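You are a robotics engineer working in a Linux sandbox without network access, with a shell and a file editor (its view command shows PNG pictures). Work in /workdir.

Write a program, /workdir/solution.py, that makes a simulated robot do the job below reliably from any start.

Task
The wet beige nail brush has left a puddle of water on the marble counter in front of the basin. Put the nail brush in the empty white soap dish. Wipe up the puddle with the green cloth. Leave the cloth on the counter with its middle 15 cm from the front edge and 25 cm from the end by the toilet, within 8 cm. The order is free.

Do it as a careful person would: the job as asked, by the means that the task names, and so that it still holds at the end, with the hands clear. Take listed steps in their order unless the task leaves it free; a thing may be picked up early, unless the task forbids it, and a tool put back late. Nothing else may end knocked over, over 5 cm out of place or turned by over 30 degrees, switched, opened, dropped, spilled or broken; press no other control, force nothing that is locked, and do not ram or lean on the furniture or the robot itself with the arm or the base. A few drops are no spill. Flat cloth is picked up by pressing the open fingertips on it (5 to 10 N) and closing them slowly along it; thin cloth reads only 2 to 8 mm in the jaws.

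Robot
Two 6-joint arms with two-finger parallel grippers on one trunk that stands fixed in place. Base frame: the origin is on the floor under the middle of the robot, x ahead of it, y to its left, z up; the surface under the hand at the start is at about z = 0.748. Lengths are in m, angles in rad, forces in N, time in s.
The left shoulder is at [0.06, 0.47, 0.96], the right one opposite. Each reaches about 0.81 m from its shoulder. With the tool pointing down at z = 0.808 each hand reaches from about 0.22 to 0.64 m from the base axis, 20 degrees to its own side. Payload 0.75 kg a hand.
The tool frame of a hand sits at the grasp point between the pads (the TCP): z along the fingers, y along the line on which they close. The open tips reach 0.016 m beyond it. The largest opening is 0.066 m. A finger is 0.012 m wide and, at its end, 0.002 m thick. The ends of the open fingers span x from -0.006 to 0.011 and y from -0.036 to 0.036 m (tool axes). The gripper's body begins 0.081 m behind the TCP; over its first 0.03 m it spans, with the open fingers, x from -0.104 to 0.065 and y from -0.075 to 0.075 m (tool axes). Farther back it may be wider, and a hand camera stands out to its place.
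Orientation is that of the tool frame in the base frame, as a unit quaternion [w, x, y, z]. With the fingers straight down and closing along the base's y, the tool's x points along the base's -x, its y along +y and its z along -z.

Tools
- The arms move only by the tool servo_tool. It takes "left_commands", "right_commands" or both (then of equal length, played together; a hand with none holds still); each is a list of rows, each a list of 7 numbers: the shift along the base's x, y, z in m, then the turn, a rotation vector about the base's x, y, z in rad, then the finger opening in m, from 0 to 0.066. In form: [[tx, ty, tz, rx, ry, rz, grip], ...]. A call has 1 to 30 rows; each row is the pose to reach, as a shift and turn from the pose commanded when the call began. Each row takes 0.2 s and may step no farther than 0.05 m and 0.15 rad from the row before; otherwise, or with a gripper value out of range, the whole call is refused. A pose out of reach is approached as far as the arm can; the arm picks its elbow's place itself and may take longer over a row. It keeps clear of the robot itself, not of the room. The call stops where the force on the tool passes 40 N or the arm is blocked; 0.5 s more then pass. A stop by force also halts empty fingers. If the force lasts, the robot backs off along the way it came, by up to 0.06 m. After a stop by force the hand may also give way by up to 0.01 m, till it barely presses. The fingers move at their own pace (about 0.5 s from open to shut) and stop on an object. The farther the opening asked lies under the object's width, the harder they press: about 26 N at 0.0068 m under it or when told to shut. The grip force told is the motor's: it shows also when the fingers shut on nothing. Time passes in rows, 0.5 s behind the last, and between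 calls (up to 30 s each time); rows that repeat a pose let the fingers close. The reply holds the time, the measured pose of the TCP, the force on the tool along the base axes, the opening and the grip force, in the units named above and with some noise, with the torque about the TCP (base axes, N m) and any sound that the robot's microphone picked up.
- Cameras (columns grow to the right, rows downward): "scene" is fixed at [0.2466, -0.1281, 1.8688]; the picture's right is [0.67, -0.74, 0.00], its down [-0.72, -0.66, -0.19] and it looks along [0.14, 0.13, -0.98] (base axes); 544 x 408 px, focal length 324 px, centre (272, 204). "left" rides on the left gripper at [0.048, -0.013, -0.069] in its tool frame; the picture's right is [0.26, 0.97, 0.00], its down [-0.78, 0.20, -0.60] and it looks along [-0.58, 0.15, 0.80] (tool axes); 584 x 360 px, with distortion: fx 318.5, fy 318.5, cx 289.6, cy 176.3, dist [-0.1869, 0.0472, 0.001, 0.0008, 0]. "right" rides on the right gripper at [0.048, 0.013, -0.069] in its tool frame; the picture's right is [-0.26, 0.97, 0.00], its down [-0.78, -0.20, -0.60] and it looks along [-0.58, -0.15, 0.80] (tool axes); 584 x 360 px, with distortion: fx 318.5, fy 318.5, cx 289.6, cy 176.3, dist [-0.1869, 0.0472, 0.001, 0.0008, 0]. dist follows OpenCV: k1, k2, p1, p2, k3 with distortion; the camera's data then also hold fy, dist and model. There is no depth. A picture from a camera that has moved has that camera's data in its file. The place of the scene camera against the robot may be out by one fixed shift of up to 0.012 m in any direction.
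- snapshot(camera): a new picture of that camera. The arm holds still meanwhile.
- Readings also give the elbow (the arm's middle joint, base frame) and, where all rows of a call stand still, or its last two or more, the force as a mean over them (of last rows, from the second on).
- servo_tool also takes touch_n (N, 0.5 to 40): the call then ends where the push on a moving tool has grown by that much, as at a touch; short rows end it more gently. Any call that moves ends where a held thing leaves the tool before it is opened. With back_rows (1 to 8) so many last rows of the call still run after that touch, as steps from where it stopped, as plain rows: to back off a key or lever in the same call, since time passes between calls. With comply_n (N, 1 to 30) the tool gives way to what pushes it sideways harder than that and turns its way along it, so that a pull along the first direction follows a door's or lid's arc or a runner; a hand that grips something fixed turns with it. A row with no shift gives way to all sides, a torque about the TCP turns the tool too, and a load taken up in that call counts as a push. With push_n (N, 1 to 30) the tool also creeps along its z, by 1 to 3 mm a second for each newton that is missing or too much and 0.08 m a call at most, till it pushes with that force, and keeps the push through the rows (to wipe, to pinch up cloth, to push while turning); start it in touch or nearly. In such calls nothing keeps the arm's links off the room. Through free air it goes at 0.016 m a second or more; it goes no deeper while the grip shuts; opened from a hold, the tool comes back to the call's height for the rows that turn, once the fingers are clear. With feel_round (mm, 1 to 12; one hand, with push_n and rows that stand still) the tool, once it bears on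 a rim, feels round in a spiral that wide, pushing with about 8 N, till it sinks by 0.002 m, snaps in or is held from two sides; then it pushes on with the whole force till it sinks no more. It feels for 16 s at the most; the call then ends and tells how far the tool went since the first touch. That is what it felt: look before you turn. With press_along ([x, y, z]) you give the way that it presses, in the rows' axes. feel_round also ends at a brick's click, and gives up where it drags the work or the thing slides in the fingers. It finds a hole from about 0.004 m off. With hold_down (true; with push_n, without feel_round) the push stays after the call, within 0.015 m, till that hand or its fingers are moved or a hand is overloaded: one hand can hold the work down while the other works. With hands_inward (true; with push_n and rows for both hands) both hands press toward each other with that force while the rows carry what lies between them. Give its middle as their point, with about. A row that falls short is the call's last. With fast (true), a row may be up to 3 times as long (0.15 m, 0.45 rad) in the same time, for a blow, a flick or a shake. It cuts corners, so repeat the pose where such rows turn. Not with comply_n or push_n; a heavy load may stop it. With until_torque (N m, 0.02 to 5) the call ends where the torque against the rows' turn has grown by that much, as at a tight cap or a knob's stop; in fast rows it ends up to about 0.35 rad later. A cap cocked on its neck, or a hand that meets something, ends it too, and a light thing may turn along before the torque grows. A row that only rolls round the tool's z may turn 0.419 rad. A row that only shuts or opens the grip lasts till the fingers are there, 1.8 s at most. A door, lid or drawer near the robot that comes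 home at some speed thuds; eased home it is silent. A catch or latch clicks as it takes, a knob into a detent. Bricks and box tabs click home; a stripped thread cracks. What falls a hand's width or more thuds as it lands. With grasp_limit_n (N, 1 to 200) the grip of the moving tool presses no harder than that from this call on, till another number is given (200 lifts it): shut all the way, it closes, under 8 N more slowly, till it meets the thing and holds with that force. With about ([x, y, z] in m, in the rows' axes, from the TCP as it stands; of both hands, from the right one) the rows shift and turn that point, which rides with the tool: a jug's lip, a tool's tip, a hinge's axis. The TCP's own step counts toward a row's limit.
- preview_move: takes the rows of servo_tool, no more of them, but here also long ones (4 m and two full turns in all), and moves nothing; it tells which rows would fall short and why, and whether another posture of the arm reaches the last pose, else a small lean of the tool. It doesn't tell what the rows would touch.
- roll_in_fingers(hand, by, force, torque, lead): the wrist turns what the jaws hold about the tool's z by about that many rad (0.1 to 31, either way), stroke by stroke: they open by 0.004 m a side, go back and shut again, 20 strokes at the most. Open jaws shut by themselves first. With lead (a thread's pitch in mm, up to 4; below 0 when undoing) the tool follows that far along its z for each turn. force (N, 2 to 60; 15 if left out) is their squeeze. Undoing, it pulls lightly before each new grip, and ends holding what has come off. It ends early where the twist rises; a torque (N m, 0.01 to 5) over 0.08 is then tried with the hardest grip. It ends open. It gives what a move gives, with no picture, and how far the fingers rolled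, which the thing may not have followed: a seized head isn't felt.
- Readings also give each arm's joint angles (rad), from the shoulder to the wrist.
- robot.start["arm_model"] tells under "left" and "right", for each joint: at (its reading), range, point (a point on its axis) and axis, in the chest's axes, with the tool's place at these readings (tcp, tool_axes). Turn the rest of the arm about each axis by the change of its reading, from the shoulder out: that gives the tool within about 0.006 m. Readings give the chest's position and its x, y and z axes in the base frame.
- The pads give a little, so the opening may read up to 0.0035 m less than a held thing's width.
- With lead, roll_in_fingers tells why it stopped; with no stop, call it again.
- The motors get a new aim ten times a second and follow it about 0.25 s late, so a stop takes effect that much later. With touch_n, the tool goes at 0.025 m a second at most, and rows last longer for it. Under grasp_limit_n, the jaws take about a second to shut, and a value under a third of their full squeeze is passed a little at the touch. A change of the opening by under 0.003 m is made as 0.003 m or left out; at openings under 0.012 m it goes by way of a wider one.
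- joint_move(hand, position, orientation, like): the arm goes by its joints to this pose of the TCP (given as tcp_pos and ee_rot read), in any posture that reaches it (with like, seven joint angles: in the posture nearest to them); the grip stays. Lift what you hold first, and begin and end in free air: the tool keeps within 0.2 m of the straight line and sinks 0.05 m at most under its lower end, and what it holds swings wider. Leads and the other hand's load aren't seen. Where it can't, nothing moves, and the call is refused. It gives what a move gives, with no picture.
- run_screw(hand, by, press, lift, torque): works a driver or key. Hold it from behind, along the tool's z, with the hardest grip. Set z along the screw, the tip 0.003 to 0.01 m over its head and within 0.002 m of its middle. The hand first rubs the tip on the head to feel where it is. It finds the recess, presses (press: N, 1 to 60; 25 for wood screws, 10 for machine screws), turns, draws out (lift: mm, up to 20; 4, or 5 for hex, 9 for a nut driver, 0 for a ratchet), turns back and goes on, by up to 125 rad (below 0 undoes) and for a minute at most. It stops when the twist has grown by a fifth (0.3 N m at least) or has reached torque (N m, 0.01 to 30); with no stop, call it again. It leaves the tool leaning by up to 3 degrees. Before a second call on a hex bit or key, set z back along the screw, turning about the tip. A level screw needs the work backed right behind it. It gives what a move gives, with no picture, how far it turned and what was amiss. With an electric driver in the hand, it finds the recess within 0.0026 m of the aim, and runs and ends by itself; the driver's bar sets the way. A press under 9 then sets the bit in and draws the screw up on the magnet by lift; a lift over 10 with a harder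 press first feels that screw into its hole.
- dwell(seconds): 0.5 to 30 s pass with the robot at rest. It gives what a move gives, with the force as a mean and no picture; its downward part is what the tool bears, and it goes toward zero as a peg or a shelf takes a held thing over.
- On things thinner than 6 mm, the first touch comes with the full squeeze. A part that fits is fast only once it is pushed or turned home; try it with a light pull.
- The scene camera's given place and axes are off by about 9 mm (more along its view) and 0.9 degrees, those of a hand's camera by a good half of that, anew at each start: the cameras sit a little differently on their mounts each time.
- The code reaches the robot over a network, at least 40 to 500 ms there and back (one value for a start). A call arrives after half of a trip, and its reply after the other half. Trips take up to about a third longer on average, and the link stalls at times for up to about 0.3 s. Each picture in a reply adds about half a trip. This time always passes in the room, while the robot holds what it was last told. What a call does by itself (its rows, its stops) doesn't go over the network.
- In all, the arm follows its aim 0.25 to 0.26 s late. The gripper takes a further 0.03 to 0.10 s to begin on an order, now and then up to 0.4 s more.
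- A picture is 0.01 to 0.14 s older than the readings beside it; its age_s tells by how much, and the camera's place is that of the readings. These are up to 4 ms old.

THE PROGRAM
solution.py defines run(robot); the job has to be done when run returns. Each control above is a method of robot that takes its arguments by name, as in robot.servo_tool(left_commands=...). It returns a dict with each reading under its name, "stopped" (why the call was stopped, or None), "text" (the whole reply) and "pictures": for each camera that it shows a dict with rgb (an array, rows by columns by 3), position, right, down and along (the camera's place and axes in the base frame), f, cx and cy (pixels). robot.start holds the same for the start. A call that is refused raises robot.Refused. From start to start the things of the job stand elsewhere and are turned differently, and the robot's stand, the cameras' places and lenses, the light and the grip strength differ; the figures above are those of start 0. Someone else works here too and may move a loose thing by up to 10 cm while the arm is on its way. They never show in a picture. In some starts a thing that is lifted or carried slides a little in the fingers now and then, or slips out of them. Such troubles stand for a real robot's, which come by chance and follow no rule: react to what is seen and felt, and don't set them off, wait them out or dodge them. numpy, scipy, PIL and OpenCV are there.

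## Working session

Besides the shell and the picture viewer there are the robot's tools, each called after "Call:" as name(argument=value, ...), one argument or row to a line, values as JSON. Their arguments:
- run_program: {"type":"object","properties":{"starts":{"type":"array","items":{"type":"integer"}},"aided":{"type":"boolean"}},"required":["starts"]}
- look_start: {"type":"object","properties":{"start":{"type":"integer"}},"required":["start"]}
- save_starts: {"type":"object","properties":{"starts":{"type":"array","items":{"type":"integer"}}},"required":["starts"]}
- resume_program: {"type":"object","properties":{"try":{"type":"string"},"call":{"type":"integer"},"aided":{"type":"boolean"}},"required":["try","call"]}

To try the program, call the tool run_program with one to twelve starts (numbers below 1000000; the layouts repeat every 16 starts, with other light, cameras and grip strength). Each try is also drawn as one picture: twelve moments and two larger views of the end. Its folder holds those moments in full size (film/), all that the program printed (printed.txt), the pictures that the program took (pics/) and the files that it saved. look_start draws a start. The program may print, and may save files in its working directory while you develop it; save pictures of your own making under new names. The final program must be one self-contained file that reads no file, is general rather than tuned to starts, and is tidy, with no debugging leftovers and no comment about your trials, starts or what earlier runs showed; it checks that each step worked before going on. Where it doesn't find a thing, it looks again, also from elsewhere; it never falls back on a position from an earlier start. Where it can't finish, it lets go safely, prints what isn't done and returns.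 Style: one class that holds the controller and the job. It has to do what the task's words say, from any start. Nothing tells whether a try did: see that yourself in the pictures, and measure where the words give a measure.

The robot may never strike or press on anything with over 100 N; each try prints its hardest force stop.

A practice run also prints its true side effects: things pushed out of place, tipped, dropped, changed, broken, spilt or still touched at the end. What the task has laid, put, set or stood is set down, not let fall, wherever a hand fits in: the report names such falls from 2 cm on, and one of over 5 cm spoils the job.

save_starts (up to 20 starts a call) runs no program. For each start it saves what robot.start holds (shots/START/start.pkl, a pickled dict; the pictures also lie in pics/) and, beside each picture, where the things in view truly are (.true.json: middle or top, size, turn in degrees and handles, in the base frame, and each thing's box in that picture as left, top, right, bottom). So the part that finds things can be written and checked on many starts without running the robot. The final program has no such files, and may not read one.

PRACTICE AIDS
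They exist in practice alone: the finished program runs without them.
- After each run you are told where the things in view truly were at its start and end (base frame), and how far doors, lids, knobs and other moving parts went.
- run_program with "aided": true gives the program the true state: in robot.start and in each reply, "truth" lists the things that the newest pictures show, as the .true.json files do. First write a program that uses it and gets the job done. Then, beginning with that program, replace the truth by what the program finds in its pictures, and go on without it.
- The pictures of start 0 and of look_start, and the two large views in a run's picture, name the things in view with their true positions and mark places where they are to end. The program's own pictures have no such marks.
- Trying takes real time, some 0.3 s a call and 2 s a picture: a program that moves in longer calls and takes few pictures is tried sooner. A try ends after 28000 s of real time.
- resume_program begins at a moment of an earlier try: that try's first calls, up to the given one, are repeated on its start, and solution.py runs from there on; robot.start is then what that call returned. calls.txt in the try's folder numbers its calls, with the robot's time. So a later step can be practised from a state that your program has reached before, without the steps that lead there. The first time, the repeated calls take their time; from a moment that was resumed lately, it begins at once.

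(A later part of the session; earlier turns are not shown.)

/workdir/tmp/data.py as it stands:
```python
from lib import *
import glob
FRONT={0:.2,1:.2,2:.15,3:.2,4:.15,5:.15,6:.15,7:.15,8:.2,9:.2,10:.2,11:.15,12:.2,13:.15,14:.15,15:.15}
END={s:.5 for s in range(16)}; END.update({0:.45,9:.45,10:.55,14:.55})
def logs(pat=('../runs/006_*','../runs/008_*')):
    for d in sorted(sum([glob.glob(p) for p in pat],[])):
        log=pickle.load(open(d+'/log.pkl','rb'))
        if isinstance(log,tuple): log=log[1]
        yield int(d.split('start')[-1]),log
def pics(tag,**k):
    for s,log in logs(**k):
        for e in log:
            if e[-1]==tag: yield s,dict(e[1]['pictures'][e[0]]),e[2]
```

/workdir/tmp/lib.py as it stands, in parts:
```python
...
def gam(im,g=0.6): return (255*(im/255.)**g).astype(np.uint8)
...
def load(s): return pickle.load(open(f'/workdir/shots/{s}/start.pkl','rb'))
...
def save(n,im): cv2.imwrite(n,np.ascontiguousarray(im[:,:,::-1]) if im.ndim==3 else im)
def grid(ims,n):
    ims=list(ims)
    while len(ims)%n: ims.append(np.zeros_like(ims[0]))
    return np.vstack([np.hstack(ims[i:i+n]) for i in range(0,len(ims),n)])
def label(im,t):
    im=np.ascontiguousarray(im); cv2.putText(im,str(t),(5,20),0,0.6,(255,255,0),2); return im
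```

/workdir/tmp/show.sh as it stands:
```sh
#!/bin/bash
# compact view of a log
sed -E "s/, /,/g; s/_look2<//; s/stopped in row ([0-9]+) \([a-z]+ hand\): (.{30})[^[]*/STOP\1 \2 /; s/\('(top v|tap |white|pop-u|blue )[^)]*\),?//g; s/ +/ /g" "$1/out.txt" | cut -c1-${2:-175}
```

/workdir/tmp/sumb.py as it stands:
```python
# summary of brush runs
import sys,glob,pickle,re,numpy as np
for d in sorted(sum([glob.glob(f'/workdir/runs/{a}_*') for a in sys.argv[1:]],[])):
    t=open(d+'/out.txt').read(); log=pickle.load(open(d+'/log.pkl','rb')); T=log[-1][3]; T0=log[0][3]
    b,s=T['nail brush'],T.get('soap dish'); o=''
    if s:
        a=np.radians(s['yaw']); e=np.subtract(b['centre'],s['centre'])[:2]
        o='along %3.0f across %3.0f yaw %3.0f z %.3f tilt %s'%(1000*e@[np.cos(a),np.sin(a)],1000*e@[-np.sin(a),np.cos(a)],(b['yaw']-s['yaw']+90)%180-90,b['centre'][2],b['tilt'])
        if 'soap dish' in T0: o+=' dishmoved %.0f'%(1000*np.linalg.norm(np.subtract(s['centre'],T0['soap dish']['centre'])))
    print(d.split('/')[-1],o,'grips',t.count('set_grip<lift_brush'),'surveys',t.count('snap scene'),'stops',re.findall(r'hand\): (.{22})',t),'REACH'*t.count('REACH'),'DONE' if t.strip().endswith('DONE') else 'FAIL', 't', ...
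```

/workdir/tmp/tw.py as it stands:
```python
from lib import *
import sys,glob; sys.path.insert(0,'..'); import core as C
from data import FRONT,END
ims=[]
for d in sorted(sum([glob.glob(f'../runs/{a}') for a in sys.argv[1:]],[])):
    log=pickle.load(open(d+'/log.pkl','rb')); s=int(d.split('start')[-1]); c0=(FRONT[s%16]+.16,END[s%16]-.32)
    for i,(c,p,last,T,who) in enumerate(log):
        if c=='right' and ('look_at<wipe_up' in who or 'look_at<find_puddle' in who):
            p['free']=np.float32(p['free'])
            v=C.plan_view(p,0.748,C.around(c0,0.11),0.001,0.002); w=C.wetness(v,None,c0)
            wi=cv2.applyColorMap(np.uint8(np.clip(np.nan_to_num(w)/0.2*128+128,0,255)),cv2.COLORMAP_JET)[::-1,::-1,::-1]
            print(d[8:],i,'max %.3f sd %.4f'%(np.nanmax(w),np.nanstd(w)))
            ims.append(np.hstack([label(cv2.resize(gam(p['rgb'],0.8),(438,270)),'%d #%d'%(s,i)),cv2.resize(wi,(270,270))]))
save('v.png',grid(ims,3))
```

Call:
run_program(
  starts=[123,120,125,111,118,110,116,119],
  aided=true,
)

```text
start 123: the program ran to its end; ended at 164 s after 109 calls; force stops 0; side effects: none; picture: runs/018_start123/film.png
truly, at the start (base frame, m): nail brush middle [0.295, 0.073, 0.765], turned 163.0 degrees; soap dish top [0.249, -0.108, 0.758], turned 6.0 degrees; green cloth middle [0.638, 0.372, 0.76], its own corners [[0.647, 0.46, 0.752], [0.696, 0.417, 0.754], [0.662, 0.467, 0.752], [0.618, 0.401, 0.757]], 21% lying open; counter front strip top [0.285, -0.2, 0.748], turned -90.0 degrees; soap dish middle [0.249, -0.108, 0.76], turned 6.0 degrees; white tray middle [0.73, 0.4, 0.756], turned -88.0 degrees
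truly, at the end (base frame, m): nail brush middle [0.248, -0.121, 0.774], turned -171.0 degrees; soap dish top [0.249, -0.115, 0.758], turned 4.0 degrees; green cloth middle [0.32, 0.268, 0.765], its own corners [[0.323, 0.318, 0.749], [0.364, 0.301, 0.749], [0.316, 0.333, 0.749], [0.296, 0.279, 0.777]], 14% lying open; counter front strip top [0.285, -0.2, 0.748], turned -90.0 degrees; blue cloth middle [0.559, -0.734, 0.749], its own corners [[0.412, -0.879, 0.749], [0.693, -0.881, 0.749], [0.701, -0.598, 0.749], [0.419, -0.595, 0.749]], 100% lying open
truly, parts that move: tap lever turns from 0 (shut) to 40 (open) degrees: -0 at the start, -0 to -0 on the way, -0 at the end; tap temperature dial turns from 0 (shut) to 90 (open) degrees: 0 at the start, 0 to 0 on the way, 0 at the end; pop-up drain stopper slides from 0 (shut) to 10 (open) mm: -0 at the start, -0 to -0 on the way, -0 at the end

start 120: the program ran to its end; ended at 169 s after 92 calls; force stops 0; side effects: none; picture: runs/018_start120/film.png
truly, at the start (base frame, m): nail brush middle [0.444, -0.028, 0.765], turned 93.0 degrees; soap dish top [0.43, -0.23, 0.758], turned 64.0 degrees; green cloth middle [0.688, 0.372, 0.76], its own corners [[0.697, 0.46, 0.752], [0.746, 0.417, 0.754], [0.712, 0.467, 0.752], [0.668, 0.401, 0.757]], 21% lying open; counter front strip top [0.335, -0.2, 0.748], turned -90.0 degrees; soap dish middle [0.43, -0.23, 0.76], turned 64.0 degrees
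truly, at the end (base frame, m): nail brush middle [0.441, -0.214, 0.774], turned 65.0 degrees; soap dish top [0.435, -0.224, 0.758], turned 64.0 degrees; green cloth middle [0.338, 0.256, 0.761], its own corners [[0.338, 0.32, 0.749], [0.383, 0.308, 0.749], [0.329, 0.333, 0.75], [0.321, 0.27, 0.767]], 17% lying open; counter front strip top [0.335, -0.2, 0.748], turned -90.0 degrees; blue cloth middle [0.609, -0.734, 0.749], its own corners [[0.462, -0.879, 0.749], [0.743, -0.881, 0.749], [0.751, -0.598, 0.749], [0.47, -0.595, 0.749]], 100% lying open; towel ring middle [0.156, 0.385, 0.604], turned to 0.0 degrees (shut 0.0, open 100.0)
truly, parts that move: towel ring turns from 0 (shut) to 100 (open) degrees: 0 at the start, 0 to 0 on the way, 0 at the end; pop-up drain stopper slides from 0 (shut) to 10 (open) mm: -0 at the start, -0 to -0 on the way, -0 at the end; tap lever turns from 0 (shut) to 40 (open) degrees: -0 at the start, -0 to -0 on the way, -0 at the end; tap temperature dial turns from 0 (shut) to 90 (open) degrees: 0 at the start, 0 to 0 on the way, 0 at the end

start 125: the program ran to its end; ended at 154 s after 103 calls; force stops 0; side effects: none; picture: runs/018_start125/film.png
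truly, at the start (base frame, m): nail brush middle [0.236, -0.161, 0.765], turned -51.0 degrees; soap dish top [0.276, -0.432, 0.758], turned -145.0 degrees; green cloth middle [0.638, 0.372, 0.76], its own corners [[0.647, 0.46, 0.752], [0.696, 0.417, 0.754], [0.662, 0.467, 0.752], [0.618, 0.401, 0.757]], 21% lying open; counter front strip top [0.285, -0.2, 0.748], turned -90.0 degrees; soap dish middle [0.276, -0.432, 0.76], turned -145.0 degrees
truly, at the end (base frame, m): nail brush middle [0.27, -0.46, 0.774], turned -149.0 degrees; soap dish top [0.271, -0.464, 0.758], turned -152.0 degrees; green cloth middle [0.307, 0.267, 0.765], its own corners [[0.31, 0.307, 0.749], [0.349, 0.303, 0.749], [0.293, 0.32, 0.75], [0.292, 0.277, 0.786]], 14% lying open; counter front strip top [0.285, -0.2, 0.748], turned -90.0 degrees; soap dish middle [0.271, -0.464, 0.76], turned -152.0 degrees; blue cloth middle [0.559, -0.734, 0.749], its own corners [[0.412, -0.879, 0.749], [0.693, -0.881, 0.749], [0.701, -0.598, 0.749], [0.42, -0.595, 0.749]], 100% lying open
truly, parts that move: tap lever turns from 0 (shut) to 40 (open) degrees: -0 at the start, -0 to -0 on the way, -0 at the end; tap temperature dial turns from 0 (shut) to 90 (open) degrees: 0 at the start, 0 to 0 on the way, 0 at the end; pop-up drain stopper slides from 0 (shut) to 10 (open) mm: -0 at the start, -0 to -0 on the way, -0 at the end

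start 111: the program ran to its end; ended at 177 s after 86 calls; force stops 0; side effects: none; picture: runs/018_start111/film.png
truly, at the start (base frame, m): nail brush middle [0.33, -0.093, 0.765], turned 13.0 degrees; soap dish top [0.369, -0.226, 0.758], turned 22.0 degrees; green cloth middle [0.638, 0.372, 0.76], its own corners [[0.647, 0.46, 0.752], [0.696, 0.417, 0.754], [0.662, 0.467, 0.752], [0.618, 0.401, 0.757]], 21% lying open; counter front strip top [0.285, -0.2, 0.748], turned -90.0 degrees; soap dish middle [0.369, -0.226, 0.76], turned 22.0 degrees; white tray middle [0.73, 0.4, 0.756], turned -88.0 degrees; tap lever middle [0.798, 0.197, 0.844], turned to -0.0 degrees (shut 0.0, open 40.0); tap temperature dial middle [0.817, 0.196, 0.836], turned to 0.0 degrees (shut 0.0, open 90.0)
truly, at the end (base frame, m): nail brush middle [0.381, -0.223, 0.774], turned 22.0 degrees; soap dish top [0.37, -0.226, 0.758], turned 22.0 degrees; green cloth middle [0.315, 0.248, 0.763], its own corners [[0.313, 0.312, 0.749], [0.354, 0.294, 0.749], [0.299, 0.314, 0.752], [0.29, 0.255, 0.76]], 15% lying open; counter front strip top [0.285, -0.2, 0.748], turned -90.0 degrees; blue cloth middle [0.559, -0.734, 0.749], its own corners [[0.412, -0.879, 0.749], [0.693, -0.881, 0.749], [0.701, -0.598, 0.749], [0.419, -0.595, 0.749]], 100% lying open
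truly, parts that move: tap lever turns from 0 (shut) to 40 (open) degrees: -0 at the start, -0 to -0 on the way, -0 at the end; tap temperature dial turns from 0 (shut) to 90 (open) degrees: 0 at the start, 0 to 0 on the way, 0 at the end; pop-up drain stopper slides from 0 (shut) to 10 (open) mm: -0 at the start, -0 to -0 on the way, -0 at the end

start 118: the program ran to its end; ended at 194 s after 119 calls; force stops 0; side effects: none; picture: runs/018_start118/film.png
truly, at the start (base frame, m): nail brush middle [0.268, 0.01, 0.765], turned 42.0 degrees; soap dish top [0.42, -0.214, 0.758], turned -43.0 degrees; green cloth middle [0.638, 0.372, 0.76], its own corners [[0.647, 0.46, 0.752], [0.696, 0.417, 0.754], [0.662, 0.467, 0.752], [0.618, 0.401, 0.757]], 21% lying open; counter front strip top [0.285, -0.2, 0.748], turned -90.0 degrees; soap dish middle [0.42, -0.214, 0.76], turned -43.0 degrees
truly, at the end (base frame, m): nail brush middle [0.419, -0.224, 0.774], turned -48.0 degrees; soap dish top [0.418, -0.216, 0.758], turned -43.0 degrees; green cloth middle [0.328, 0.26, 0.765], its own corners [[0.311, 0.302, 0.749], [0.343, 0.315, 0.749], [0.286, 0.302, 0.749], [0.31, 0.26, 0.784]], 14% lying open; counter front strip top [0.285, -0.2, 0.748], turned -90.0 degrees; blue cloth middle [0.559, -0.734, 0.749], its own corners [[0.412, -0.879, 0.749], [0.693, -0.881, 0.749], [0.701, -0.598, 0.749], [0.419, -0.595, 0.749]], 100% lying open
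truly, parts that move: pop-up drain stopper slides from 0 (shut) to 10 (open) mm: -0 at the start, -0 to -0 on the way, -0 at the end; tap lever turns from 0 (shut) to 40 (open) degrees: -0 at the start, -0 to -0 on the way, -0 at the end; soap pump bottle pump slides from 0 (shut) to 13 (open) mm: -0 at the start, -0 to -0 on the way, -0 at the end; tap temperature dial turns from 0 (shut) to 90 (open) degrees: 0 at the start, 0 to 0 on the way, 0 at the end

start 110: the program ran to its end; ended at 141 s after 87 calls; force stops 0; side effects: none; picture: runs/018_start110/film.png
truly, at the start (base frame, m): nail brush middle [0.346, 0.073, 0.765], turned -129.0 degrees; soap dish top [0.424, -0.157, 0.758], turned -155.0 degrees; green cloth middle [0.638, 0.422, 0.76], its own corners [[0.647, 0.51, 0.752], [0.696, 0.467, 0.754], [0.662, 0.517, 0.752], [0.618, 0.451, 0.757]], 21% lying open; counter front strip top [0.285, -0.15, 0.748], turned -90.0 degrees; soap dish middle [0.424, -0.157, 0.76], turned -155.0 degrees; white tray middle [0.73, 0.45, 0.756], turned -88.0 degrees
truly, at the end (base frame, m): nail brush middle [0.419, -0.16, 0.774], turned -158.0 degrees; soap dish top [0.424, -0.157, 0.758], turned -155.0 degrees; green cloth middle [0.302, 0.309, 0.763], its own corners [[0.314, 0.362, 0.749], [0.352, 0.347, 0.749], [0.301, 0.375, 0.749], [0.285, 0.321, 0.771]], 15% lying open; counter front strip top [0.285, -0.15, 0.748], turned -90.0 degrees; blue cloth middle [0.559, -0.684, 0.749], its own corners [[0.412, -0.829, 0.749], [0.693, -0.831, 0.749], [0.701, -0.548, 0.749], [0.42, -0.545, 0.749]], 100% lying open
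truly, parts that move: pop-up drain stopper slides from 0 (shut) to 10 (open) mm: -0 at the start, -0 to -0 on the way, -0 at the end

start 116: the program ran to its end; ended at 138 s after 85 calls; force stops 0; side effects: none; picture: runs/018_start116/film.png
truly, at the start (base frame, m): nail brush middle [0.34, -0.067, 0.765], turned 111.0 degrees; soap dish top [0.391, -0.265, 0.758], turned 115.0 degrees; green cloth middle [0.638, 0.372, 0.76], its own corners [[0.647, 0.46, 0.752], [0.696, 0.417, 0.754], [0.662, 0.467, 0.752], [0.618, 0.401, 0.757]], 21% lying open; counter front strip top [0.285, -0.2, 0.748], turned -90.0 degrees; soap dish middle [0.391, -0.265, 0.76], turned 115.0 degrees; white tray middle [0.73, 0.4, 0.756], turned -88.0 degrees
truly, at the end (base frame, m): nail brush middle [0.388, -0.262, 0.774], turned 118.0 degrees; soap dish top [0.391, -0.265, 0.758], turned 115.0 degrees; green cloth middle [0.312, 0.262, 0.763], its own corners [[0.296, 0.326, 0.749], [0.352, 0.305, 0.749], [0.295, 0.331, 0.749], [0.292, 0.268, 0.765]], 15% lying open; counter front strip top [0.285, -0.2, 0.748], turned -90.0 degrees; blue cloth middle [0.559, -0.734, 0.749], its own corners [[0.412, -0.879, 0.749], [0.693, -0.881, 0.749], [0.701, -0.598, 0.749], [0.42, -0.595, 0.749]], 100% lying open
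truly, parts that move: pop-up drain stopper slides from 0 (shut) to 10 (open) mm: -0 at the start, -0 to -0 on the way, -0 at the end; soap pump bottle pump slides from 0 (shut) to 13 (open) mm: -0 at the start, -0 to -0 on the way, -0 at the end; tap lever turns from 0 (shut) to 40 (open) degrees: -0 at the start, -0 to -0 on the way, -0 at the end; tap temperature dial turns from 0 (shut) to 90 (open) degrees: 0 at the start, 0 to 0 on the way, 0 at the end

start 119: the program ran to its end; ended at 173 s after 85 calls; force stops 0; side effects: none; picture: runs/018_start119/film.png
truly, at the start (base frame, m): nail brush middle [0.374, -0.097, 0.765], turned -129.0 degrees; soap dish top [0.376, -0.289, 0.758], turned 80.0 degrees; green cloth middle [0.638, 0.372, 0.76], its own corners [[0.647, 0.46, 0.752], [0.696, 0.417, 0.754], [0.662, 0.467, 0.752], [0.618, 0.401, 0.757]], 21% lying open; counter front strip top [0.285, -0.2, 0.748], turned -90.0 degrees; soap dish middle [0.376, -0.289, 0.76], turned 80.0 degrees
truly, at the end (base frame, m): nail brush middle [0.375, -0.293, 0.774], turned -102.0 degrees; soap dish top [0.376, -0.289, 0.758], turned 80.0 degrees; green cloth middle [0.315, 0.269, 0.761], its own corners [[0.321, 0.334, 0.749], [0.36, 0.316, 0.749], [0.308, 0.341, 0.749], [0.292, 0.281, 0.761]], 16% lying open; counter front strip top [0.285, -0.2, 0.748], turned -90.0 degrees; blue cloth middle [0.559, -0.734, 0.749], its own corners [[0.412, -0.879, 0.749], [0.693, -0.881, 0.749], [0.701, -0.598, 0.749], [0.419, -0.595, 0.749]], 100% lying open; soap dish middle [0.376, -0.289, 0.76], turned 80.0 degrees
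truly, parts that move: pop-up drain stopper slides from 0 (shut) to 10 (open) mm: -0 at the start, -0 to -0 on the way, -0 at the end; tap lever turns from 0 (shut) to 40 (open) degrees: -0 at the start, -0 to -0 on the way, -0 at the end; tap temperature dial turns from 0 (shut) to 90 (open) degrees: 0 at the start, 0 to 0 on the way, 0 at the end
```

```bash
cd /workdir/tmp && python sumb.py 018; ./show.sh ../runs/018_start125 230 | head -75; cat ../runs/018_*/printed.txt
```

```text
018_start110 along   6 across   1 yaw  -3 z 0.774 tilt 0 dishmoved 0 grips 1 surveys 7 stops []  DONE t 140.3
018_start111 along  11 across  -1 yaw   0 z 0.774 tilt 0 dishmoved 1 grips 1 surveys 7 stops []  DONE t 175.2
018_start116 along   4 across   1 yaw   3 z 0.774 tilt 0 dishmoved 0 grips 1 surveys 7 stops []  DONE t 137.6
018_start118 along   6 across  -5 yaw  -5 z 0.774 tilt 0 dishmoved 3 grips 1 surveys 9 stops []  DONE t 193.5
018_start119 along  -4 across   0 yaw  -2 z 0.774 tilt 0 dishmoved 0 grips 1 surveys 7 stops []  DONE t 170.8
018_start120 along  12 across  -1 yaw   1 z 0.774 tilt 0 dishmoved 8 grips 1 surveys 7 stops []  DONE t 167.6
018_start123 along  -1 across  -6 yaw   5 z 0.774 tilt 0 dishmoved 7 grips 2 surveys 7 stops []  DONE t 163.9
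018_start125 along  -1 across  -4 yaw   3 z 0.774 tilt 0 dishmoved 32 grips 1 surveys 8 stops []  DONE t 152.9
 1 2.6 l n9 d[-0.01,0.349,-0.056] -> [0.2994,0.5192,1.0046] [0,0,0] F[3.0,1.0,6.0] gap 0.0660 [move<travel<park] 2s
 2 6.0 r n14 d[-0.105,-0.537,0.03] -> [0.2991,-0.6343,1.0031] [0,0,1] F[-9.0,7.0,-6.0] gap 0.0660 [move<travel<park] 2s
 3 snap scene #0 [search<find<stow_brush] [('nail ',[0.236,-0.161,0.765],-51.0,0),('green',[0.638,0.372,0.76],None,None),('soap ',[0.276,-0.432,0.76],-145.0,0),]
 dish [0.27,-0.429] 35 shown 0.96 sight 1.00
 4 snap scene #1 [search<find<stow_brush] [('nail ',[0.236,-0.161,0.765],-51.0,0),('green',[0.638,0.372,0.76],None,None),('soap ',[0.276,-0.432,0.76],-145.0,0),]
 brush [0.225,-0.156] -51 shown 0.78 sight 1.00
 5 10.9 r n18 d[-0.012,0.4,-0.139] -> [0.2884,-0.2443,0.866] [127,14,0] F[-11.0,-8.0,0.0] gap 0.0660 [move<travel<take_brush] 3s
 6 snap right #2 [take_brush<stow_brush<run] [('nail ',[0.236,-0.161,0.765],-51.0,0),('green',[0.638,0.372,0.76],None,None),('soap ',[0.276,-0.432,0.76],-145.0,0)]
 brush [0.244,-0.173] -51 shown 0.67 sight 1.00
 7 12.8 r n5 d[-0.039,0.065,-0.048] -> [0.2458,-0.1791,0.8185] [128,0,0] F[-6.0,-10.0,4.0] gap 0.0660 [move<travel<take_brush] 1s
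 8 snap right #3 [take_brush<stow_brush<run] [('nail ',[0.236,-0.161,0.765],-51.0,0),('green',[0.638,0.372,0.76],None,None),('soap ',[0.276,-0.432,0.76],-145.0,0)]
 brush [0.239,-0.167] -52 shown 0.74 sight 0.92
 9 15.3 r n6 d[0.0,0.0,-0.04] -> [0.2494,-0.174,0.7792] [128,0,0] F[2.0,2.0,6.0] gap 0.0660 [move<take_brush<stow_brush] 2s
 10 16.2 r n1 d[-0.004,-0.005,-0.001] -> [0.2463,-0.1774,0.7772] [129,0,0] F[1.0,2.0,4.0] gap 0.0660 [move<take_brush<stow_brush] 1s
 11 snap right #4 [take_brush<stow_brush<run] [('nail ',[0.236,-0.161,0.765],-51.0,0),('green',[0.638,0.372,0.76],None,None),('soap ',[0.276,-0.432,0.76],-145.0,0)]
 brush [0.239,-0.166] -52 shown 0.77 sight 0.97
 12 18.0 r n1 d[0.0,0.0,0.0] -> [0.2458,-0.1787,0.7769] [128,0,0] F[0.0,-0.0,4.0] gap 0.0353 inhand [20.0,-1.0,-12.0] tilt 0 [set_grip<lift_brush<take_brush] 2s
 13 19.2 r n3 d[0.0,0.0,0.049] -> [0.2397,-0.1872,0.8122] [129,0,3] F[-0.0,-1.0,-11.0] gap 0.0352 inhand [20.0,-1.0,-12.0] tilt 3 [move<rise<lift_brush] 1s
 14 20.0 r n1 d[0.006,0.009,0.014] -> [0.2459,-0.1802,0.8247] [129,0,0] F[0.0,-1.0,-11.0] gap 0.0352 inhand [19.0,-2.0,-12.0] tilt 1 [move<rise<lift_brush] 1s
 15 snap right #5 [side_view<put_in_dish<stow_brush] [('nail ',[0.235,-0.164,0.813],-52.0,1),('green',[0.638,0.372,0.76],None,None),('soap ',[0.276,-0.432,0.76],-145.0,0)]
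 16 23.2 r n12 d[0.033,-0.157,-0.009] -> [0.281,-0.3269,0.8252] [35,0,-2] F[9.0,9.0,-4.0] gap 0.0351 inhand [12.0,1.0,-37.0] tilt 42 [move<carry<put_in_dish] 3s
 17 24.0 r n1 d[-0.003,-0.01,0.001] -> [0.2789,-0.3388,0.8253] [35,0,0] F[11.0,8.0,-6.0] gap 0.0351 inhand [12.0,3.0,-36.0] tilt 41 [move<carry<put_in_dish] 1s
 18 snap right #6 [dish_from_beside<put_in_dish<stow_brush] [('nail ',[0.287,-0.33,0.789],-141.0,41),('green',[0.638,0.372,0.76],None,None),('soap ',[0.276,-0.432,0.76],-145.0,0)]
 dish [0.27,-0.436] 36 shown 0.29 sight 0.31
 19 25.9 r n5 d[-0.02,-0.106,-0.001] -> [0.2606,-0.4399,0.8266] [36,0,0] F[11.0,3.0,-6.0] gap 0.0351 inhand [21.0,1.0,-28.0] tilt 15 [move<carry<hover] 2s
 20 26.9 r n2 d[-0.006,-0.005,-0.018] -> [0.2572,-0.4459,0.8149] [36,1,0] F[1.0,2.0,10.0] gap 0.0351 inhand [23.0,-0.0,-23.0] tilt 5 [move<hover<put_in_dish] 1s
 21 27.7 r n1 d[-0.002,0.001,-0.006] -> [0.254,-0.4481,0.8089] [36,0,0] F[-2.0,-4.0,12.0] gap 0.0350 inhand [24.0,1.0,-20.0] tilt 2 [move<hover<put_in_dish] 1s
 22 28.5 r n1 d[0.001,0.003,0.0] -> [0.2533,-0.4464,0.8084] [36,0,0] F[-5.0,-6.0,10.0] gap 0.0350 inhand [24.0,-0.0,-19.0] tilt 2 [move<hover<put_in_dish] 1s
 23 snap right #7 [dish_below<put_in_dish<stow_brush] [('nail ',[0.273,-0.431,0.789],-142.0,2),('green',[0.638,0.372,0.76],None,None),('soap ',[0.271,-0.463,0.763],-152.0,4),]
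 dish [0.264,-0.433] 33 shown 0.02 sight 0.11
 24 snap right #8 [side_view<put_in_dish<stow_brush] [('nail ',[0.273,-0.431,0.789],-142.0,2),('green',[0.638,0.372,0.76],None,None),('soap ',[0.271,-0.463,0.763],-152.0,4),]
 25 29.7 r n1 d[0.0,0.0,0.018] -> [0.2457,-0.4454,0.8186] [37,-2,0] F[-1.0,0.0,-13.0] gap 0.0350 inhand [23.0,0.0,-21.0] tilt 1 [move<rise<carry] 1s
 26 30.6 r n1 d[0.008,-0.001,0.007] -> [0.2511,-0.446,0.825] [37,0,0] F[1.0,1.0,-10.0] gap 0.0350 inhand [24.0,0.0,-19.0] tilt 2 [move<rise<carry] 1s
 27 31.6 r n2 d[0.027,0.029,0.001] -> [0.2843,-0.4186,0.8315] [35,1,0] F[-11.0,-4.0,-0.0] gap 0.0350 inhand [25.0,-0.0,-19.0] tilt 4 [move<carry<put_in_dish] 1s
 28 32.4 r n1 d[-0.006,0.001,-0.006] -> [0.2814,-0.4165,0.8276] [35,0,0] F[-7.0,-3.0,3.0] gap 0.0350 inhand [25.0,1.0,-20.0] tilt 3 [move<carry<put_in_dish] 1s
 29 snap right #9 [dish_from_beside<put_in_dish<stow_brush] [('nail ',[0.3,-0.401,0.808],-143.0,3),('green',[0.638,0.372,0.76],None,None),('soap ',[0.271,-0.464,0.76],-152.0,0),]
 dish [0.262,-0.467] 27 shown 0.19 sight 0.19
 30 snap right #10 [side_view<put_in_dish<stow_brush] [('nail ',[0.3,-0.401,0.808],-143.0,3),('green',[0.638,0.372,0.76],None,None),('soap ',[0.271,-0.464,0.76],-152.0,0),]
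 31 33.8 r n2 d[-0.012,-0.037,-0.002] -> [0.2681,-0.4505,0.8206] [27,-1,0] F[13.0,2.0,-6.0] gap 0.0350 inhand [24.0,1.0,-20.0] tilt 1 [move<carry<put_in_dish] 1s
 32 snap right #11 [dish_from_beside<put_in_dish<stow_brush] [('nail ',[0.289,-0.44,0.801],-152.0,1),('green',[0.638,0.372,0.76],None,None),('soap ',[0.271,-0.464,0.76],-152.0,0),]
 dish [0.265,-0.465] 29 shown 0.18 sight 0.19
 33 35.0 r n2 d[-0.015,-0.022,0.005] -> [0.255,-0.4731,0.8271] [29,0,0] F[12.0,1.0,-10.0] gap 0.0350 inhand [24.0,0.0,-19.0] tilt 3 [move<carry<hover] 1s
 34 36.0 r n2 d[-0.006,0.001,-0.018] -> [0.2503,-0.4731,0.8147] [29,1,0] F[2.0,-2.0,7.0] gap 0.0350 inhand [25.0,-0.0,-19.0] tilt 4 [move<hover<put_in_dish] 1s
 35 36.9 r n1 d[-0.002,0.001,-0.006] -> [0.2466,-0.4716,0.8071] [29,0,0] F[-4.0,-1.0,7.0] gap 0.0350 inhand [24.0,-1.0,-19.0] tilt 2 [move<hover<put_in_dish] 1s
 36 snap right #12 [dish_below<put_in_dish<stow_brush] [('nail ',[0.268,-0.46,0.787],-149.0,2),('green',[0.638,0.372,0.76],None,None),('soap ',[0.271,-0.464,0.76],-152.0,0),]
 dish [0.267,-0.464] 29 shown 0.21 sight 0.22
 37 39.7 r n10 d[0.0,0.0,0.0] -> [0.2492,-0.4717,0.7958] [29,0,0] F[2.0,1.0,10.0] gap 0.0350 inhand [25.0,0.0,-20.0] tilt 3 [press_down<set_down<put_in_dish] 3s
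 38 42.3 r n10 d[0.0,0.0,0.0] -> [0.2493,-0.4719,0.7957] [29,0,0] F[-1.0,-2.0,20.0] gap 0.0350 inhand [25.0,0.0,-20.0] tilt 3 [press_down<set_down<put_in_dish] 4s
 39 44.1 r n1 d[0.0,0.0,0.0] -> [0.2492,-0.4715,0.7957] [29,0,0] F[3.0,1.0,-0.0] gap 0.0530 [set_grip<let_go<set_down] 2s
 40 45.4 r n3 d[0.0,0.0,0.04] -> [0.2409,-0.4715,0.8272] [29,-1,1] F[-0.0,1.0,-14.0] gap 0.0530 [move<rise<let_go] 1s
 41 46.2 r n1 d[0.008,0.0,0.008] -> [0.2489,-0.4717,0.8365] [29,0,0] F[1.0,0.0,-15.0] gap 0.0530 [move<rise<let_go] 1s
 42 48.1 r n1 d[0.0,0.0,0.0] -> [0.2492,-0.4717,0.837] [29,0,0] F[3.0,2.0,-0.0] gap 0.0660 [set_grip<let_go<set_down] 2s
 43 49.1 r n2 d[0.0,0.0,0.021] -> [0.2497,-0.4722,0.8554] [30,0,0] F[0.0,1.0,-13.0] gap 0.0660 [move<rise<travel] 1s
 44 50.1 r n2 d[-0.032,-0.017,0.033] -> [0.2247,-0.4877,0.8916] [27,0,0] F[12.0,0.0,-2.0] gap 0.0660 [move<travel<look_at] 1s
 45 snap right #13 [look_at<settle_brush<stow_brush] [('nail ',[0.27,-0.46,0.774],-149.0,0),('green',[0.638,0.372,0.76],None,None),('soap ',[0.271,-0.464,0.76],-152.0,0),]
 brush [0.266,-0.462] 29 shown 0.93 sight 1.00
 dish [0.267,-0.466] 23 shown 0.83 sight 0.89
 dish [0.266,-0.462] 29 shown 0.93 sight 1.00
 dish [0.265,-0.463] 29 shown 0.90 sight 1.00
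 dish [0.269,-0.46] 29 shown 0.76 sight 1.00
 dish [0.273,-0.458] 29 shown 0.72 sight 1.00
 lies_in -> 1.0
 46 52.2 r n6 d[0.075,-0.152,0.113] -> [0.299,-0.6393,1.0044] [0,0,0] F[-10.0,8.0,-5.0] gap 0.0660 [move<travel<park] 2s
 47 55.9 l n15 d[0.085,-0.164,-0.04] -> [0.3816,0.3588,0.9608] [114,1,0] F[-12.0,5.0,-0.0] gap 0.0660 [move<travel<look_at] 3s
 48 snap left #14 [look_at<measure_counter<run] [('nail ',[0.27,-0.46,0.774],-149.0,0),('green',[0.638,0.372,0.76],None,None),('soap ',[0.271,-0.464,0.76],-152.0,0),]
 locate_corner -> [nan,0.506]
 49 57.6 l n4 d[-0.002,0.006,-0.003] -> [0.3834,0.362,0.9553] [137,0,0] F[11.0,-4.0,2.0] gap 0.0660 [move<travel<look_at] 1s
 50 snap left #15 [look_at<measure_counter<run] [('nail ',[0.27,-0.46,0.774],-149.0,0),('green',[0.638,0.372,0.76],None,None),('soap ',[0.271,-0.464,0.76],-152.0,0),]
 locate_corner -> [0.164,0.502]
 51 59.0 l n2 d[-0.006,0.053,0.012] -> [0.3784,0.414,0.9655] [126,0,0] F[14.0,-2.0,-0.0] gap 0.0660 [move<travel<look_at] 1s
 52 snap left #16 [look_at<measure_counter<run] [('nail ',[0.27,-0.46,0.774],-149.0,0),('green',[0.638,0.372,0.76],None,None),('soap ',[0.271,-0.464,0.76],-152.0,0),]
 locate_corner -> [nan,0.506]
 53 60.5 l n3 d[-0.001,-0.099,-0.009] -> [0.372,0.3194,0.9622] [125,0,0] F[-12.0,6.0,-2.0] gap 0.0660 [move<travel<look_at] 1s
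 54 snap left #17 [look_at<measure_counter<run] [('nail ',[0.27,-0.46,0.774],-149.0,0),('green',[0.638,0.372,0.76],None,None),('soap ',[0.271,-0.464,0.76],-152.0,0),]
 locate_corner -> [0.166,0.508]
```

```bash
cd /workdir/tmp && python tw.py '018_*' && ls -la v.png
```

```text
018_start110 14 max 0.174 sd 0.0447
018_start110 18 max 0.134 sd 0.0274
018_start111 13 max 0.179 sd 0.0459
018_start111 17 max 0.199 sd 0.0300
018_start116 13 max 0.165 sd 0.0407
018_start116 17 max 0.845 sd 0.0379
018_start118 15 max 0.170 sd 0.0442
018_start118 19 max 0.436 sd 0.0295
018_start119 13 max 0.161 sd 0.0406
018_start119 17 max 0.089 sd 0.0220
018_start120 15 max 0.185 sd 0.0433
018_start120 19 max 0.082 sd 0.0213
018_start123 15 max 0.291 sd 0.0427
018_start123 19 max 0.125 sd 0.0338
018_start125 20 max 0.173 sd 0.0420
018_start125 24 max 0.135 sd 0.0302
-rw-r--r-- 1 agent agent 3839647 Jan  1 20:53 v.png
```

```bash
cd /workdir/tmp && cat lib.py && cat > v125.py <<'E'
import pickle,numpy as np,cv2
from lib import *
log=pickle.load(open('../runs/018_start125/log.pkl','rb'))
ims=[]
for i in (4,5,6,7,9,12):
    p=log[i][1]; im=gam(p['rgb']).copy()
    c,_=cv2.findContours(np.uint8(p['free']==0),cv2.RETR_LIST,cv2.CHAIN_APPROX_NONE); cv2.drawContours(im,c,-1,(255,0,0),1)
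    ims.append(label(im,str(i)))
save(grid(ims,3),'v2.png')
E
python v125.py
```

```text
import cv2, numpy as np, json, pickle
def gam(im,g=0.6): return (255*(im/255.)**g).astype(np.uint8)
def project(p,P):
    d=P-np.asarray(p['position'])
    z=d@np.asarray(p['along']); x=d@np.asarray(p['right'])/z; y=d@np.asarray(p['down'])/z
    ok=z>0.01
    if 'dist' in p:
        k1,k2,p1,p2,k3=p['dist']; r2=x*x+y*y
        ok&=r2<2.2
        g=1+k1*r2+k2*r2**2+k3*r2**3
        x,y=x*g+2*p1*x*y+p2*(r2+2*x*x), y*g+p1*(r2+2*y*y)+2*p2*x*y
    u=p['cx']+p['f']*x; v=p['cy']+p.get('fy',p['f'])*y
    return np.where(ok,u,-10),np.where(ok,v,-10)
def top(p,z=0.748,xr=(0.1,0.9),yr=(-0.65,0.6),res=0.002):
    xs=np.arange(xr[1],xr[0],-res); ys=np.arange(yr[1],yr[0],-res)
    X,Y=np.meshgrid(xs,ys,indexing='ij')
    u,v=project(p,np.stack([X,Y,np.full_like(X,z)],-1))
    return cv2.remap(p['rgb'],u.astype(np.float32),v.astype(np.float32),cv2.INTER_CUBIC)
def load(s): return pickle.load(open(f'/workdir/shots/{s}/start.pkl','rb'))
def truth(s): return json.load(open(f'/workdir/shots/{s}/pics/000_scene.true.json'))['things']
def loadpic(path):
    p=json.load(open(path.replace('.png','.json')))
    p={k:(np.array(v) if isinstance(v,list) else v) for k,v in p.items()}
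    p['rgb']=cv2.imread(path)[:,:,::-1].copy()
    return p
def save(n,im): cv2.imwrite(n,np.ascontiguousarray(im[:,:,::-1]) if im.ndim==3 else im)
def grid(ims,n):
    ims=list(ims)
    while len(ims)%n: ims.append(np.zeros_like(ims[0]))
    return np.vstack([np.hstack(ims[i:i+n]) for i in range(0,len(ims),n)])
def label(im,t):
    im=np.ascontiguousarray(im); cv2.putText(im,str(t),(5,20),0,0.6,(255,255,0),2); return imTraceback (most recent call last):
  File "/workdir/tmp/v125.py", line 9, in <module>
    save(grid(ims,3),'v2.png')
    ~~~~^^^^^^^^^^^^^^^^^^^^^^
  File "/workdir/tmp/lib.py", line 26, in save
    def save(n,im): cv2.imwrite(n,np.ascontiguousarray(im[:,:,::-1]) if im.ndim==3 else im)
                                                                        ^^^^^^^
AttributeError: 'str' object has no attribute 'ndim'
```

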